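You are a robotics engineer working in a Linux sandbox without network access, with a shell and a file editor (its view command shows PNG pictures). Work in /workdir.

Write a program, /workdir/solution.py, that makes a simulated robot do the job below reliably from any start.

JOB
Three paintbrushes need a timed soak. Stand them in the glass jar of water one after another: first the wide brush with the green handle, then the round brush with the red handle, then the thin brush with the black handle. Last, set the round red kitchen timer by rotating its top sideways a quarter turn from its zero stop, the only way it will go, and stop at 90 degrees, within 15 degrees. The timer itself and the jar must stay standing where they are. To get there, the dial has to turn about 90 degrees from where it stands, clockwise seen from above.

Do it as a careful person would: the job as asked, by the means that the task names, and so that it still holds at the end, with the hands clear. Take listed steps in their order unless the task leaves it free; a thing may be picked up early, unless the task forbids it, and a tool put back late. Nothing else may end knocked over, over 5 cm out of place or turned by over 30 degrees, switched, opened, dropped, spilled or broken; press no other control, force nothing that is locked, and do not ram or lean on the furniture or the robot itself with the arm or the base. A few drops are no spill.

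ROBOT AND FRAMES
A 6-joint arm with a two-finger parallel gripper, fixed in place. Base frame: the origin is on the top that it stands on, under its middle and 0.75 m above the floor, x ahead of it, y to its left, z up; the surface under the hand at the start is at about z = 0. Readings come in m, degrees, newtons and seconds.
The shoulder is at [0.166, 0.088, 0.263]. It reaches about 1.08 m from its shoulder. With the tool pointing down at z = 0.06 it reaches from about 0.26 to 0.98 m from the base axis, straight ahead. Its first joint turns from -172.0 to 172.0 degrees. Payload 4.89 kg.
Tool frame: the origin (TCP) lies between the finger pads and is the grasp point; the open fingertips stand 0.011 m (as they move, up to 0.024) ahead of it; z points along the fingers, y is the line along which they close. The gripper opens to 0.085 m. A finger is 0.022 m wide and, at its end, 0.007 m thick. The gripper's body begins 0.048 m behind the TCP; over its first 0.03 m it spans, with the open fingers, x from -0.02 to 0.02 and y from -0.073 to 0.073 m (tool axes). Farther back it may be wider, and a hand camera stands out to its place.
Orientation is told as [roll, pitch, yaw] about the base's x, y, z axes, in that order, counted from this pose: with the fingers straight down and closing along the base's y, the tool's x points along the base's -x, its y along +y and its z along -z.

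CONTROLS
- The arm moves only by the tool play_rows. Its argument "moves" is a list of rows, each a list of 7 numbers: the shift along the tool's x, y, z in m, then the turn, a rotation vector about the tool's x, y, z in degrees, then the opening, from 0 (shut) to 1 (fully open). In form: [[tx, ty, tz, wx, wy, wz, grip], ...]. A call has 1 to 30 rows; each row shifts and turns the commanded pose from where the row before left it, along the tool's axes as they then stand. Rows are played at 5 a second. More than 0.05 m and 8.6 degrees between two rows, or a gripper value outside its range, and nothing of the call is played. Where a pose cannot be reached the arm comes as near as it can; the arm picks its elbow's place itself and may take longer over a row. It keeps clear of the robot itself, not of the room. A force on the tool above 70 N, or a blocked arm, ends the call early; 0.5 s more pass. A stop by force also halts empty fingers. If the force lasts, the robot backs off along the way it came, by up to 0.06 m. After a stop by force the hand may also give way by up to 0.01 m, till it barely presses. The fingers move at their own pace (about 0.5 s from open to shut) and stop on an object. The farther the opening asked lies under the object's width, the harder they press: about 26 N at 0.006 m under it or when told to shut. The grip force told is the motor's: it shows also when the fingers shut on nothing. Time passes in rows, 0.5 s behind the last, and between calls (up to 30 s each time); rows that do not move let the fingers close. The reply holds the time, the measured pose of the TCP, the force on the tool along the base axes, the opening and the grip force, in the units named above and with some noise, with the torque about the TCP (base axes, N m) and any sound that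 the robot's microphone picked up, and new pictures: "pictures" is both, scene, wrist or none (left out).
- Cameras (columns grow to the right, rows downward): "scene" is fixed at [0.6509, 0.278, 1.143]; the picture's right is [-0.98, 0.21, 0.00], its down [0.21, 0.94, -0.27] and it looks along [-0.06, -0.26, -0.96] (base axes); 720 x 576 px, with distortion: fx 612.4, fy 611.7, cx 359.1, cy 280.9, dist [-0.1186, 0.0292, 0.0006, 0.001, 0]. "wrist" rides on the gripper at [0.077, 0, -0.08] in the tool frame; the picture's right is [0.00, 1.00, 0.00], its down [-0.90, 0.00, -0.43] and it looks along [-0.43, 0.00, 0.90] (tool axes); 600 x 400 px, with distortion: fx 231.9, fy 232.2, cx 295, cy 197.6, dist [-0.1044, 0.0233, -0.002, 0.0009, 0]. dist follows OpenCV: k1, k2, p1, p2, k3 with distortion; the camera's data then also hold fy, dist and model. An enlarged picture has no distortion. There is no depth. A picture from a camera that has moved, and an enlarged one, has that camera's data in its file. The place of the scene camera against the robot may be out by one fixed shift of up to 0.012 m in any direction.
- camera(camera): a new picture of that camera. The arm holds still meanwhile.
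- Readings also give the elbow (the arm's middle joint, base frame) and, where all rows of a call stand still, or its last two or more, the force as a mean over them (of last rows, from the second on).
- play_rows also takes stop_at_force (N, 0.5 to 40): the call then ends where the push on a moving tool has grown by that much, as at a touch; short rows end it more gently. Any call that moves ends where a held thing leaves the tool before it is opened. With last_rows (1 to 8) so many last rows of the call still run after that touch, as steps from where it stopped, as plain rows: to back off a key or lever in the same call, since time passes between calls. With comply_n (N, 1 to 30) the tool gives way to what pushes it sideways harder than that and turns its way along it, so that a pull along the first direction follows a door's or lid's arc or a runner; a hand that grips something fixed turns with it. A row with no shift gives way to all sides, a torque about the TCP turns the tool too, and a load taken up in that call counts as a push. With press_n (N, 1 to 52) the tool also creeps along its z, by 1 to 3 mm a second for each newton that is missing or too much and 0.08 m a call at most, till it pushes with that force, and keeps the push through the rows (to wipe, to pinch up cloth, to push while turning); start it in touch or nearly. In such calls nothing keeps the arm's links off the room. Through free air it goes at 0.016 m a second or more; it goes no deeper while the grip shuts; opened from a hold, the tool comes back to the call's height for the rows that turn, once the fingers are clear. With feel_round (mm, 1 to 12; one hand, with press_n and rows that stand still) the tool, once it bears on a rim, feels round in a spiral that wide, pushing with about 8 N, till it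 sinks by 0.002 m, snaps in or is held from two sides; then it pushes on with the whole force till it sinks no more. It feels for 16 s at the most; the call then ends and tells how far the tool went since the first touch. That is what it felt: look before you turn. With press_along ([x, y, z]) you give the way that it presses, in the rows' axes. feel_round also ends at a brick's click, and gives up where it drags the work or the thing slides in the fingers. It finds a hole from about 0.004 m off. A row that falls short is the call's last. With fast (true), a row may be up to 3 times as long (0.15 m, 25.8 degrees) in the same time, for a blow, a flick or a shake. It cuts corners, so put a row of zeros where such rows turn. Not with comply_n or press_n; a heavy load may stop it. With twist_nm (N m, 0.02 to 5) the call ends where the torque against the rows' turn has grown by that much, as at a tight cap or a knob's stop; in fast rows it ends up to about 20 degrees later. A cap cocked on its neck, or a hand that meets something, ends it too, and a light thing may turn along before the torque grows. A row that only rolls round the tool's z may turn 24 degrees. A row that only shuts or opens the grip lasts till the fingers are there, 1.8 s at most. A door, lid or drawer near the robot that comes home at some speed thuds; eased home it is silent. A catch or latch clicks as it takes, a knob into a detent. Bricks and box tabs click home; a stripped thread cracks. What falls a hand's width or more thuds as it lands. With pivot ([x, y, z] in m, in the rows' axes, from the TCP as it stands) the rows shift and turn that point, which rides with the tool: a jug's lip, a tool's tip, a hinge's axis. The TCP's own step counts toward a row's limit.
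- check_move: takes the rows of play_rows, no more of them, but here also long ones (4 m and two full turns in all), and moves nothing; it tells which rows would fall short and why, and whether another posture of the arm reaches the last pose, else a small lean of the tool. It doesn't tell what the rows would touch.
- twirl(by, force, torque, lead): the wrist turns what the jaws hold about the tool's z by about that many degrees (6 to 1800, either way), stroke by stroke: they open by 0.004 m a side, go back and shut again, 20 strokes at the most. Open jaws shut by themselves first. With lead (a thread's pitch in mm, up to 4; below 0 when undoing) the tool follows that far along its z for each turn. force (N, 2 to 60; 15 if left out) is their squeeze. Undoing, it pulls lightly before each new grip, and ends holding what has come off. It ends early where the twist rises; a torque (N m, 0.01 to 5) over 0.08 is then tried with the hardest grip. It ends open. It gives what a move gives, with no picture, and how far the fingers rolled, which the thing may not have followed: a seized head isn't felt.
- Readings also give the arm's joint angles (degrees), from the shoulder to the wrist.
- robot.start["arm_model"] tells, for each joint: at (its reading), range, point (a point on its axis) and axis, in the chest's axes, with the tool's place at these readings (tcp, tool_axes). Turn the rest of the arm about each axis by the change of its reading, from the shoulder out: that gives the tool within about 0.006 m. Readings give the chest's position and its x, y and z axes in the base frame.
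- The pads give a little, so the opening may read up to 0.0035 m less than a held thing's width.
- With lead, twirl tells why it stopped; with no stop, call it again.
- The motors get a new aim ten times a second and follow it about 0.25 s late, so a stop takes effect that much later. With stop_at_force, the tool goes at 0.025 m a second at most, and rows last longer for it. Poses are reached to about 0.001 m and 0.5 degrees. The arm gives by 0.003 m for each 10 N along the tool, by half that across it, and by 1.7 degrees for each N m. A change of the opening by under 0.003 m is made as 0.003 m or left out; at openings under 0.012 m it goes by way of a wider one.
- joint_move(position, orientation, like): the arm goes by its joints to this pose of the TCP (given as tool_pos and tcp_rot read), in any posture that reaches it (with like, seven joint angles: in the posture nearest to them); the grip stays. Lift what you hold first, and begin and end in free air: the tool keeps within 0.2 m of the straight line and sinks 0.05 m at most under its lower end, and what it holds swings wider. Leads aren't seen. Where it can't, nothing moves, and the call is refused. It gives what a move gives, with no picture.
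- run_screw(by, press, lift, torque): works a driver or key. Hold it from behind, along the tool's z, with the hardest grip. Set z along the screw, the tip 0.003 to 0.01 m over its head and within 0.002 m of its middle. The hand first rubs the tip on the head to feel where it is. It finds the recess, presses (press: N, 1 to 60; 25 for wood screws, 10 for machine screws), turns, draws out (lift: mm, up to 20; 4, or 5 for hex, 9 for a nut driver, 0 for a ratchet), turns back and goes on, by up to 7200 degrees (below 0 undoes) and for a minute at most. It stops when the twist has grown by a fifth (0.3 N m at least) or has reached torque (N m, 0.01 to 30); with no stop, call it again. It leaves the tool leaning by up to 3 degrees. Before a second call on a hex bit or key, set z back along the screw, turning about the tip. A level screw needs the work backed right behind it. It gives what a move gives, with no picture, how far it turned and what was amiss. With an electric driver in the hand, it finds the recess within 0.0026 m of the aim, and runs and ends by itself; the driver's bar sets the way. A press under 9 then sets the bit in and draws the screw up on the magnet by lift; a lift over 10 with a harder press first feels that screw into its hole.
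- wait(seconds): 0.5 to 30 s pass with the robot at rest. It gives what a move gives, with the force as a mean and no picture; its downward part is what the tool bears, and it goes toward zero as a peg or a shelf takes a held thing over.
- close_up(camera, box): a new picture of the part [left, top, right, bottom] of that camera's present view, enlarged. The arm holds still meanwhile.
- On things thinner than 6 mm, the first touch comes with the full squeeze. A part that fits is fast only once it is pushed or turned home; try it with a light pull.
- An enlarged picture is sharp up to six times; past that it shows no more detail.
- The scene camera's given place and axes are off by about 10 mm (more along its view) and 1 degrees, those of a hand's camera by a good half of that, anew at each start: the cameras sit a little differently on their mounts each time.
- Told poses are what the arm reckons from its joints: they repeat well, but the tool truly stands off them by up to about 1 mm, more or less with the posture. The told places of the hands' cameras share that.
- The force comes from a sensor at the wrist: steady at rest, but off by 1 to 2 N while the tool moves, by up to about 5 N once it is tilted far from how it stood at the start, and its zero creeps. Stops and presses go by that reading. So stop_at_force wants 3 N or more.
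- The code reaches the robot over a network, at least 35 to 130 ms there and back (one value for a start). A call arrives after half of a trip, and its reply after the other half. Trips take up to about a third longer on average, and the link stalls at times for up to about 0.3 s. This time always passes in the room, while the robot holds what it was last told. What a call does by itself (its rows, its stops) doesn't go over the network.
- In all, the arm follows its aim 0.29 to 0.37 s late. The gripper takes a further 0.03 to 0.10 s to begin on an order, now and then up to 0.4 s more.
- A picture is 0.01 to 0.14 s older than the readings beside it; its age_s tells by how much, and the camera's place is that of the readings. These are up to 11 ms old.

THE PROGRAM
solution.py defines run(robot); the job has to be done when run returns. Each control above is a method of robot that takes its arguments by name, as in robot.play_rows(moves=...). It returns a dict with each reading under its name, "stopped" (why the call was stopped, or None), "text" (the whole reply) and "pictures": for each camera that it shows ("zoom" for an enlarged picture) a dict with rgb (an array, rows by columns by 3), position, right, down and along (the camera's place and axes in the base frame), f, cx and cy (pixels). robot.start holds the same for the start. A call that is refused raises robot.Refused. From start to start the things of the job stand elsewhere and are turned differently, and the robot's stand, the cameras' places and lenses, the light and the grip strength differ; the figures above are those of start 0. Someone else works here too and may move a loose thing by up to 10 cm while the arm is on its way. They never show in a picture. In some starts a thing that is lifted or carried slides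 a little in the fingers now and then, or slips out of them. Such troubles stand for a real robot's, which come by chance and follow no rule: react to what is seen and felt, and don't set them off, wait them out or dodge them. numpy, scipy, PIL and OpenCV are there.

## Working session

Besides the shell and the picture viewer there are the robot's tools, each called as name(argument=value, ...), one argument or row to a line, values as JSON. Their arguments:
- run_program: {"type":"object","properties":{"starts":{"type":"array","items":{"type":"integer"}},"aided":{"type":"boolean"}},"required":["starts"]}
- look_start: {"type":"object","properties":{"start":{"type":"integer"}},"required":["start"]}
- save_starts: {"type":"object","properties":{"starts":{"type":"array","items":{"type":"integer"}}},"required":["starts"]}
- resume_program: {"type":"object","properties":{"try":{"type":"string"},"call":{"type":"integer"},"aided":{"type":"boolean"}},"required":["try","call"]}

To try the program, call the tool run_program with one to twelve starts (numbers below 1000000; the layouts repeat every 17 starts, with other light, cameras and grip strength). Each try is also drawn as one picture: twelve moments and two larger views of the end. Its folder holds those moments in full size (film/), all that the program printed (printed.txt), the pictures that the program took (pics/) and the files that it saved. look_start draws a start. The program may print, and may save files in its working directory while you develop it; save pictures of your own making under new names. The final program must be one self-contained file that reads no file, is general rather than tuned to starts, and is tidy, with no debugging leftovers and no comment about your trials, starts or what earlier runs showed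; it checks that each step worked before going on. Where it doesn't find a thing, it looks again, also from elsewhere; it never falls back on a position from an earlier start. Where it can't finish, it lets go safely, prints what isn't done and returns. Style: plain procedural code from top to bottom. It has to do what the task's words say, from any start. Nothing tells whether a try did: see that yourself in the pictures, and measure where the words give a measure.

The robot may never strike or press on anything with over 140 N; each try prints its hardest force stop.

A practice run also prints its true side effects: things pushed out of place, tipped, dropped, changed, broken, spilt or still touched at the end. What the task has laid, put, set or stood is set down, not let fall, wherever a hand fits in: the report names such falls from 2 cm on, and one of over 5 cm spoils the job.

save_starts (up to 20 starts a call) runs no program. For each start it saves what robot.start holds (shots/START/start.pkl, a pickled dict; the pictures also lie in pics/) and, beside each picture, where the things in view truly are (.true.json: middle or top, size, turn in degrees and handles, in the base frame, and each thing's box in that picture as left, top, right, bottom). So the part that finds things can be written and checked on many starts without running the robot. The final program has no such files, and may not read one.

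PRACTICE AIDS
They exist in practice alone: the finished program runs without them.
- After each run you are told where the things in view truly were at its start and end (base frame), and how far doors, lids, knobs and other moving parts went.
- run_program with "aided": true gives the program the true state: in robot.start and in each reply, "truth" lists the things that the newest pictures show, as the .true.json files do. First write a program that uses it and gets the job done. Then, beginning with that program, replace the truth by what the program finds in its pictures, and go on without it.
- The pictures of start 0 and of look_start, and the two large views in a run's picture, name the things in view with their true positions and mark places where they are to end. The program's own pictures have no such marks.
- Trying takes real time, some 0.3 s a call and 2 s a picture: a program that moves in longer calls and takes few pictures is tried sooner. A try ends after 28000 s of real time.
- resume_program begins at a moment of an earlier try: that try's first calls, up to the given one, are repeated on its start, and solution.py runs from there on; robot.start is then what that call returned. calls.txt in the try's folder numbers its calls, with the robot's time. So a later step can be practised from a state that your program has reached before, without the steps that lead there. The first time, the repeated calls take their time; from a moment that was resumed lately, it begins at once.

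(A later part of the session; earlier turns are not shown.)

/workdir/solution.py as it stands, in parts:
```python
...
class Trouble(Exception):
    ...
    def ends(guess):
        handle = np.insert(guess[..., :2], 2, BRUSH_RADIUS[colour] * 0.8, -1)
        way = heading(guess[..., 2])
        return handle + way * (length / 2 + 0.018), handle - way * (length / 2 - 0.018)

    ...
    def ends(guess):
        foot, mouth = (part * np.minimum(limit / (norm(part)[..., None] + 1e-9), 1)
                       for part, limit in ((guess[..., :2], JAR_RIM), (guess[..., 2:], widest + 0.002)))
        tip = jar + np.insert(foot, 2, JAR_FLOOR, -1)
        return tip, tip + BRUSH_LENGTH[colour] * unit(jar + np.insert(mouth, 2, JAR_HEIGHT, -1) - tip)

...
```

View /workdir/runs/023_start306684/film.png

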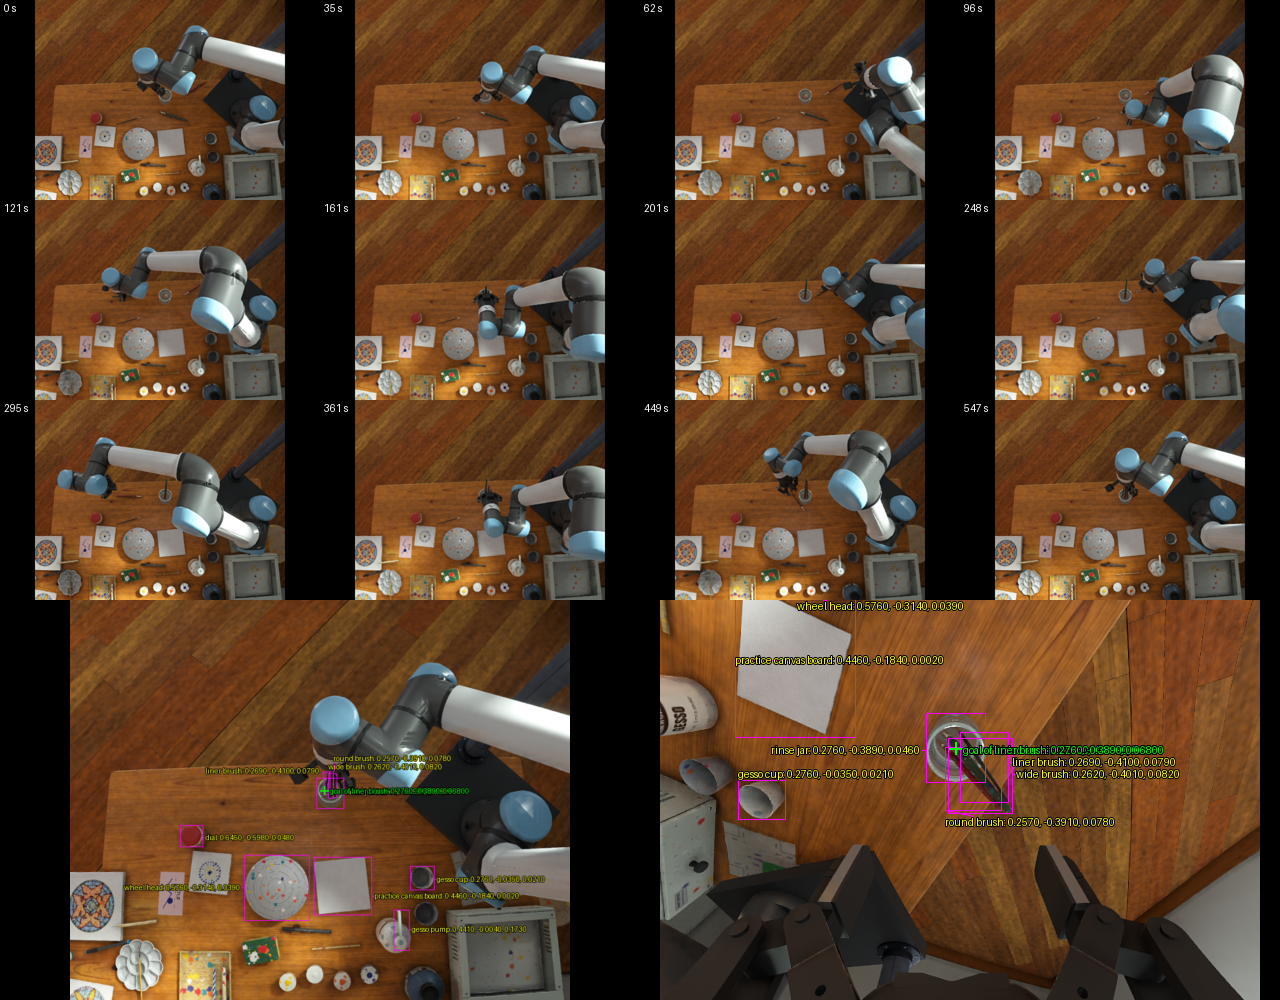

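View /workdir/runs/023_start848526/film.png

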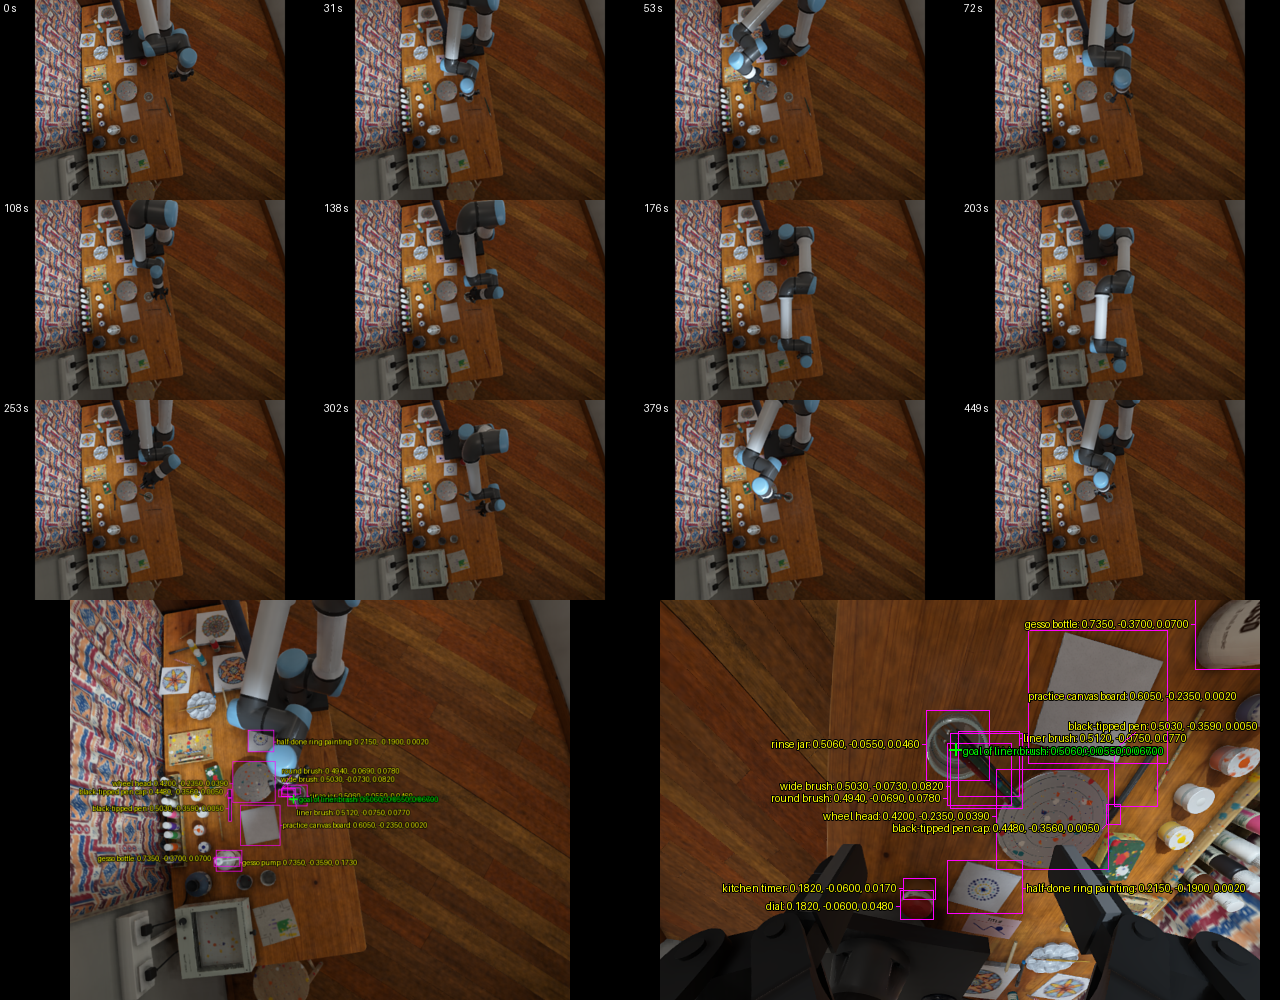

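```bash
cd /workdir; python3 -c "
import random
random.seed(6)
print([17*random.randrange(1300,50000)+k for k in (0,1,3,9,10)])"
```

```text
[661385, 111861, 562482, 313574, 63131]
```

run_program(
  starts=[661385,111861,562482,313574,63131],
)

```text
start 661385: the program ran to its end; ended at 361 s after 204 calls; force stops 0; side effects: none; picture: runs/024_start661385/film.png
truly, at the start (base frame, m): wide brush middle [0.644, 0.054, 0.006], turned -138.0 degrees; rinse jar middle [0.487, 0.074, 0.046], turned -53.0 degrees; round brush middle [0.982, 0.06, 0.004], turned 161.0 degrees; liner brush middle [0.562, -0.095, 0.002], turned -138.0 degrees; dial middle [0.29, -0.001, 0.048], turned to 0.0 degrees (shut 0.0, open 355.0); kitchen timer middle [0.29, -0.001, 0.017], turned -160.0 degrees; wheel head middle [0.42, -0.235, 0.039], turned to -0.0 degrees (shut 0.0, open 360.0); practice canvas board middle [0.605, -0.235, 0.002], turned -176.0 degrees
truly, at the end (base frame, m): wide brush middle [0.499, 0.088, 0.082], turned -133.0 degrees; rinse jar middle [0.487, 0.074, 0.046], turned -53.0 degrees; round brush middle [0.506, 0.079, 0.078], turned -126.0 degrees; liner brush middle [0.491, 0.093, 0.077], turned -138.0 degrees; dial middle [0.29, -0.001, 0.048], turned to 91.6 degrees (shut 0.0, open 355.0); kitchen timer middle [0.29, -0.001, 0.017], turned -160.0 degrees; wheel head middle [0.42, -0.235, 0.039], turned to -0.0 degrees (shut 0.0, open 360.0); practice canvas board middle [0.605, -0.235, 0.002], turned -176.0 degrees
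truly, parts that move: dial turns from 0 (shut) to 355 (open) degrees: 0 at the start, 0 to 94.2 on the way, 91.6 at the end; wheel head turns from 0 (shut) to 360 (open) degrees: -0 at the start, -0 to -0 on the way, -0 at the end; gesso pump slides from 0 (shut) to 13 (open) mm: -0 at the start, -0 to -0 on the way, -0 at the end
Done: three brushes soak and the timer is set.

start 111861: the program ran to its end; ended at 469 s after 250 calls; force stops 0; side effects: none; picture: runs/024_start111861/film.png
truly, at the start (base frame, m): wide brush middle [0.501, -0.506, 0.006], turned 41.0 degrees; rinse jar middle [0.402, -0.265, 0.046], turned -175.0 degrees; round brush middle [0.729, -0.625, 0.004], turned 123.0 degrees; liner brush middle [0.502, -0.666, 0.002], turned 136.0 degrees; dial middle [0.239, -0.372, 0.048], turned to 0.0 degrees (shut 0.0, open 355.0)
truly, at the end (base frame, m): wide brush middle [0.4, -0.283, 0.082], turned 85.0 degrees; rinse jar middle [0.402, -0.265, 0.046], turned -175.0 degrees; round brush middle [0.411, -0.283, 0.078], turned 78.0 degrees; liner brush middle [0.388, -0.282, 0.078], turned 92.0 degrees; dial middle [0.24, -0.372, 0.048], turned to 91.4 degrees (shut 0.0, open 355.0); kitchen timer middle [0.24, -0.372, 0.017], turned 124.0 degrees; wheel head middle [0.131, -0.463, 0.039], turned to -0.0 degrees (shut 0.0, open 360.0); banding wheel middle [0.131, -0.463, 0.015], turned 135.0 degrees
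truly, parts that move: dial turns from 0 (shut) to 355 (open) degrees: 0 at the start, 0 to 93.4 on the way, 91.4 at the end; wheel head turns from 0 (shut) to 360 (open) degrees: -0 at the start, -0 to -0 on the way, -0 at the end; gesso pump slides from 0 (shut) to 13 (open) mm: -0 at the start, -0 to -0 on the way, -0 at the end; dryer drawer slides from 0 (shut) to 205 (open) mm: -0 at the start, -0 to -0 on the way, -0 at the end; mixer power button slides from 0 (shut) to 2 (open) mm: -0 at the start, -0 to -0 on the way, -0 at the end; mixer cup slides from 0 (shut) to 4 (open) mm: -0 at the start, -0 to -0 on the way, -0 at the end
A brush has slipped out of the fingers.
A brush has slipped out of the fingers.
Done: three brushes soak and the timer is set.

start 562482: the program ran to its end; ended at 407 s after 222 calls; force stops 0; side effects: none; picture: runs/024_start562482/film.png
truly, at the start (base frame, m): wide brush middle [0.311, -0.219, 0.006], turned -46.0 degrees; rinse jar middle [0.222, -0.296, 0.046], turned 135.0 degrees; round brush middle [0.656, -0.736, 0.004], turned 136.0 degrees; liner brush middle [0.415, -0.4, 0.002], turned -139.0 degrees; dial middle [0.45, -0.255, 0.048], turned to 0.0 degrees (shut 0.0, open 355.0); wheel head middle [0.131, -0.392, 0.039], turned to -0.0 degrees (shut 0.0, open 360.0); kitchen timer middle [0.45, -0.255, 0.017], turned 132.0 degrees; practice canvas board middle [0.262, -0.523, 0.002], turned 139.0 degrees; gesso pump middle [0.266, -0.703, 0.173], slid to -0.0 (shut 0.0, open 0.013); black-tipped pen middle [0.102, -0.539, 0.005], turned -50.0 degrees
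truly, at the end (base frame, m): wide brush middle [0.206, -0.305, 0.082], turned 23.0 degrees; rinse jar middle [0.222, -0.296, 0.046], turned 135.0 degrees; round brush middle [0.202, -0.293, 0.079], turned 32.0 degrees; liner brush middle [0.211, -0.313, 0.078], turned 18.0 degrees; dial middle [0.451, -0.256, 0.048], turned to 90.8 degrees (shut 0.0, open 355.0); wheel head middle [0.131, -0.392, 0.039], turned to -0.0 degrees (shut 0.0, open 360.0); half-done ring painting middle [0.018, -0.216, 0.002], turned 129.0 degrees; kitchen timer middle [0.451, -0.256, 0.017], turned 131.0 degrees; practice canvas board middle [0.262, -0.523, 0.002], turned 139.0 degrees; black-tipped pen cap middle [0.065, -0.498, 0.005], turned -51.0 degrees; black-tipped pen middle [0.102, -0.539, 0.005], turned -50.0 degrees; sponge middle [-0.028, -0.481, 0.016]; gesso pump middle [0.266, -0.703, 0.173], slid to -0.0 (shut 0.0, open 0.013); spoilt index card middle [-0.109, -0.174, 0.001], its own corners [[-0.088, -0.103, 0.0], [-0.181, -0.189, 0.0], [-0.129, -0.245, 0.0], [-0.037, -0.158, 0.001]], 100% lying open; stirring stick middle [0.121, -0.628, 0.003], turned -42.0 degrees
truly, parts that move: dial turns from 0 (shut) to 355 (open) degrees: 0 at the start, 0 to 92.7 on the way, 90.8 at the end; wheel head turns from 0 (shut) to 360 (open) degrees: -0 at the start, -0 to -0 on the way, -0 at the end; gesso pump slides from 0 (shut) to 13 (open) mm: -0 at the start, -0 to -0 on the way, -0 at the end; dryer drawer slides from 0 (shut) to 205 (open) mm: -0 at the start, -0 to -0 on the way, -0 at the end; mixer cup slides from 0 (shut) to 4 (open) mm: -0 at the start, -0 to -0 on the way, -0 at the end; dryer dial turns from 0 (shut) to 180 (open) degrees: 0 at the start, 0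 to 0 on the way, 0 at the end
Done: three brushes soak and the timer is set.

start 313574: the program ran to its end; ended at 451 s after 228 calls; force stops 0; side effects: none; picture: runs/024_start313574/film.png
truly, at the start (base frame, m): wide brush middle [0.578, -0.431, 0.006], turned -58.0 degrees; rinse jar middle [0.405, -0.47, 0.046], turned -134.0 degrees; round brush middle [0.423, -0.62, 0.004], turned 58.0 degrees; liner brush middle [0.753, -0.54, 0.002], turned 171.0 degrees; dial middle [0.45, -0.233, 0.048], turned to 0.0 degrees (shut 0.0, open 355.0); kitchen timer middle [0.45, -0.233, 0.017], turned 125.0 degrees
truly, at the end (base frame, m): wide brush middle [0.402, -0.452, 0.082], turned -88.0 degrees; rinse jar middle [0.405, -0.47, 0.046], turned -134.0 degrees; round brush middle [0.413, -0.453, 0.078], turned -81.0 degrees; liner brush middle [0.399, -0.489, 0.077], turned 108.0 degrees; dial middle [0.45, -0.234, 0.048], turned to 91.4 degrees (shut 0.0, open 355.0); gesso pump middle [0.301, -0.738, 0.173], slid to -0.0 (shut 0.0, open 0.013); practice canvas board middle [0.297, -0.559, 0.002], turned 139.0 degrees; wheel head middle [0.166, -0.428, 0.039], turned to -0.0 degrees (shut 0.0, open 360.0); kitchen timer middle [0.45, -0.234, 0.017], turned 125.0 degrees; gesso cup middle [0.467, -0.707, 0.021], turned 135.0 degrees; gesso bottle middle [0.293, -0.746, 0.07], turned 135.0 degrees; mixing cup middle [0.4, -0.781, 0.021], turned 135.0 degrees; stirring stick middle [0.157, -0.664, 0.003], turned -42.0 degrees
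truly, parts that move: dial turns from 0 (shut) to 355 (open) degrees: 0 at the start, 0 to 93.8 on the way, 91.4 at the end; gesso pump slides from 0 (shut) to 13 (open) mm: -0 at the start, -0 to -0 on the way, -0 at the end; wheel head turns from 0 (shut) to 360 (open) degrees: -0 at the start, -0 to -0 on the way, -0 at the end; mixer cup slides from 0 (shut) to 4 (open) mm: -0 at the start, -0 to -0 on the way, -0 at the end; mixer power button slides from 0 (shut) to 2 (open) mm: -0 at the start, -0 to -0 on the way, -0 at the end; dryer dial turns from 0 (shut) to 180 (open) degrees: 0 at the start, 0 to 0 on the way, 0 at the end; dryer drawer slides from 0 (shut) to 205 (open) mm: -0 at the start, -0 to -0 on the way, -0 at the end
Done: three brushes soak and the timer is set.

start 63131: the program ran to its end; ended at 376 s after 211 calls; force stops 0; side effects: none; picture: runs/024_start63131/film.png
truly, at the start (base frame, m): wide brush middle [0.749, -0.603, 0.006], turned 163.0 degrees; rinse jar middle [0.366, -0.246, 0.046], turned 102.0 degrees; round brush middle [0.59, -0.445, 0.004], turned 46.0 degrees; liner brush middle [0.5, -0.346, 0.002], turned 165.0 degrees; dial middle [0.256, -0.311, 0.048], turned to 0.0 degrees (shut 0.0, open 355.0); kitchen timer middle [0.256, -0.311, 0.017], turned 117.0 degrees
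truly, at the end (base frame, m): wide brush middle [0.369, -0.264, 0.082], turned 107.0 degrees; rinse jar middle [0.366, -0.246, 0.046], turned 102.0 degrees; round brush middle [0.379, -0.259, 0.078], turned 102.0 degrees; liner brush middle [0.358, -0.268, 0.079], turned 117.0 degrees; dial middle [0.257, -0.311, 0.048], turned to 92.4 degrees (shut 0.0, open 355.0); kitchen timer middle [0.257, -0.311, 0.017], turned 117.0 degrees; wheel head middle [0.131, -0.392, 0.039], turned to -0.0 degrees (shut 0.0, open 360.0); practice canvas board middle [0.262, -0.523, 0.002], turned 139.0 degrees; half-done ring painting middle [0.018, -0.216, 0.002], turned 129.0 degrees
truly, parts that move: dial turns from 0 (shut) to 355 (open) degrees: 0 at the start, 0 to 94.1 on the way, 92.4 at the end; wheel head turns from 0 (shut) to 360 (open) degrees: -0 at the start, -0 to -0 on the way, -0 at the end; gesso pump slides from 0 (shut) to 13 (open) mm: -0 at the start, -0 to -0 on the way, -0 at the end; dryer drawer slides from 0 (shut) to 205 (open) mm: -0 at the start, -0 to -0 on the way, -0 at the end; mixer cup slides from 0 (shut) to 4 (open) mm: -0 at the start, -0 to -0 on the way, -0 at the end
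Done: three brushes soak and the timer is set.
```

```bash
cd /workdir
cmp solution.py tmp/final_v2.py && cmp solution.py runs/024_start63131/solution.py && cmp solution.py runs/023_start716076/solution.py && echo same
wc -l solution.py; grep -nE "open\(|truth|np\.(load|save)|imwrite|imread|pickle|json|TODO|start [0-9]" solution.py; grep -n "print(" solution.py; grep -nE "^(import|from) " solution.py
python3 - <<'E'
import glob,cv2,numpy as np
tiles=[]
for d in sorted(glob.glob('runs/023_*')+glob.glob('runs/024_*')):
    f=sorted(glob.glob(d+'/pics/*.png'))[-1]
    im=cv2.resize(cv2.imread(f),(300,200),interpolation=cv2.INTER_AREA)
    cv2.putText(im,d.split('start')[1],(4,16),0,.5,(255,255,255),1);tiles.append(im)
while len(tiles)%5: tiles.append(np.zeros_like(tiles[0]))
cv2.imwrite('tmp/ends.png',np.vstack([np.hstack(tiles[i:i+5]) for i in range(0,len(tiles),5)]))
E
grep -c slipped runs/02[34]_*/printed.txt | grep -v ':0'
```

```text
same
1294 solution.py
912:        print("A brush has slipped out of the fingers.")
1290:        print(f"Stopped: {trouble}.")
1294:    print("Not done: " + "; ".join(undone) + "." if undone else "Done: three brushes soak and the timer is set.")
7:import itertools
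9:import cv2
10:import numpy as np
11:from scipy import ndimage
12:from scipy.spatial.transform import Rotation
runs/023_start306684/printed.txt:3
runs/023_start612624/printed.txt:2
runs/023_start745143/printed.txt:1
runs/024_start111861/printed.txt:2
```

View /workdir/tmp/ends.png

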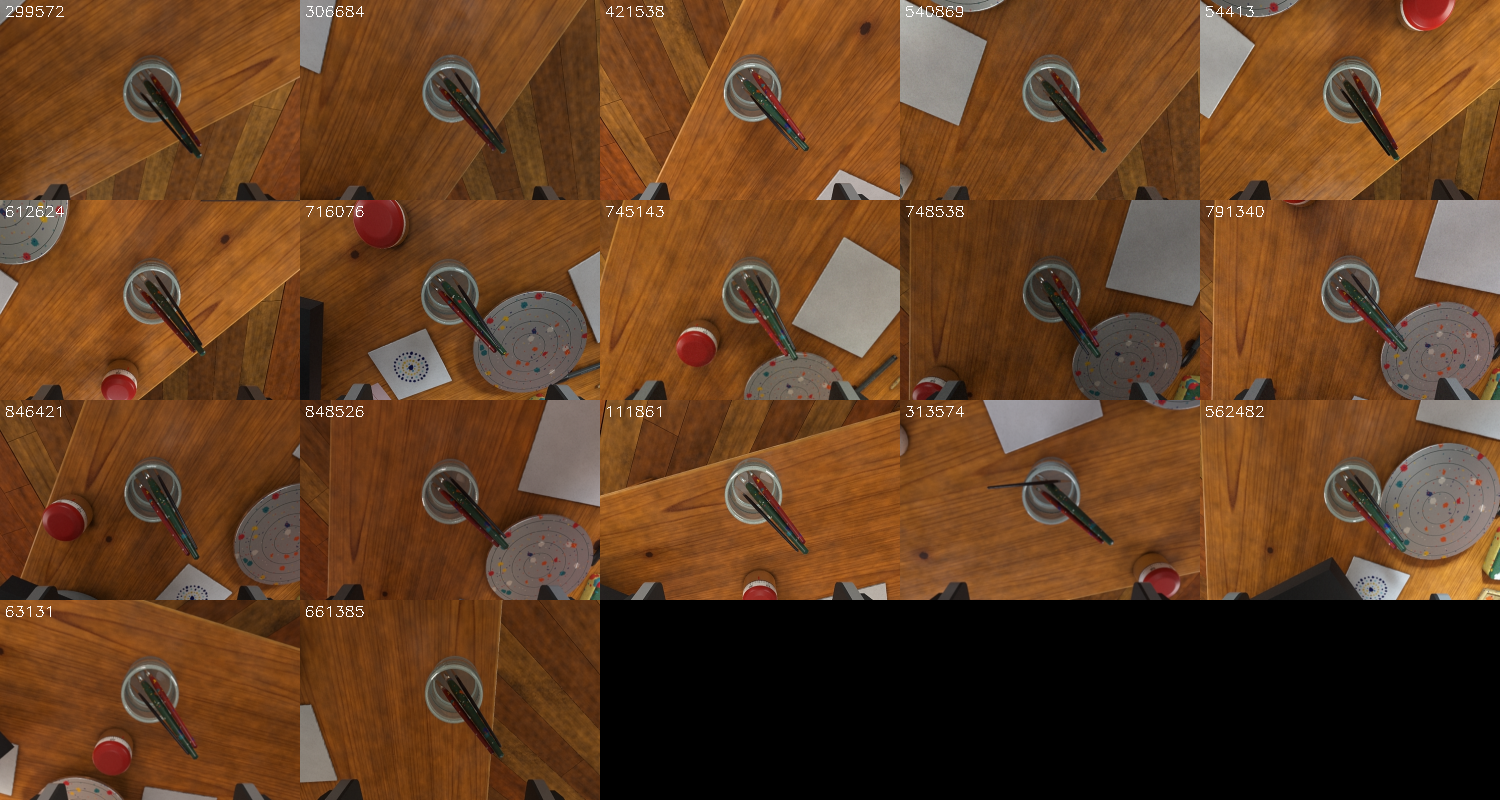

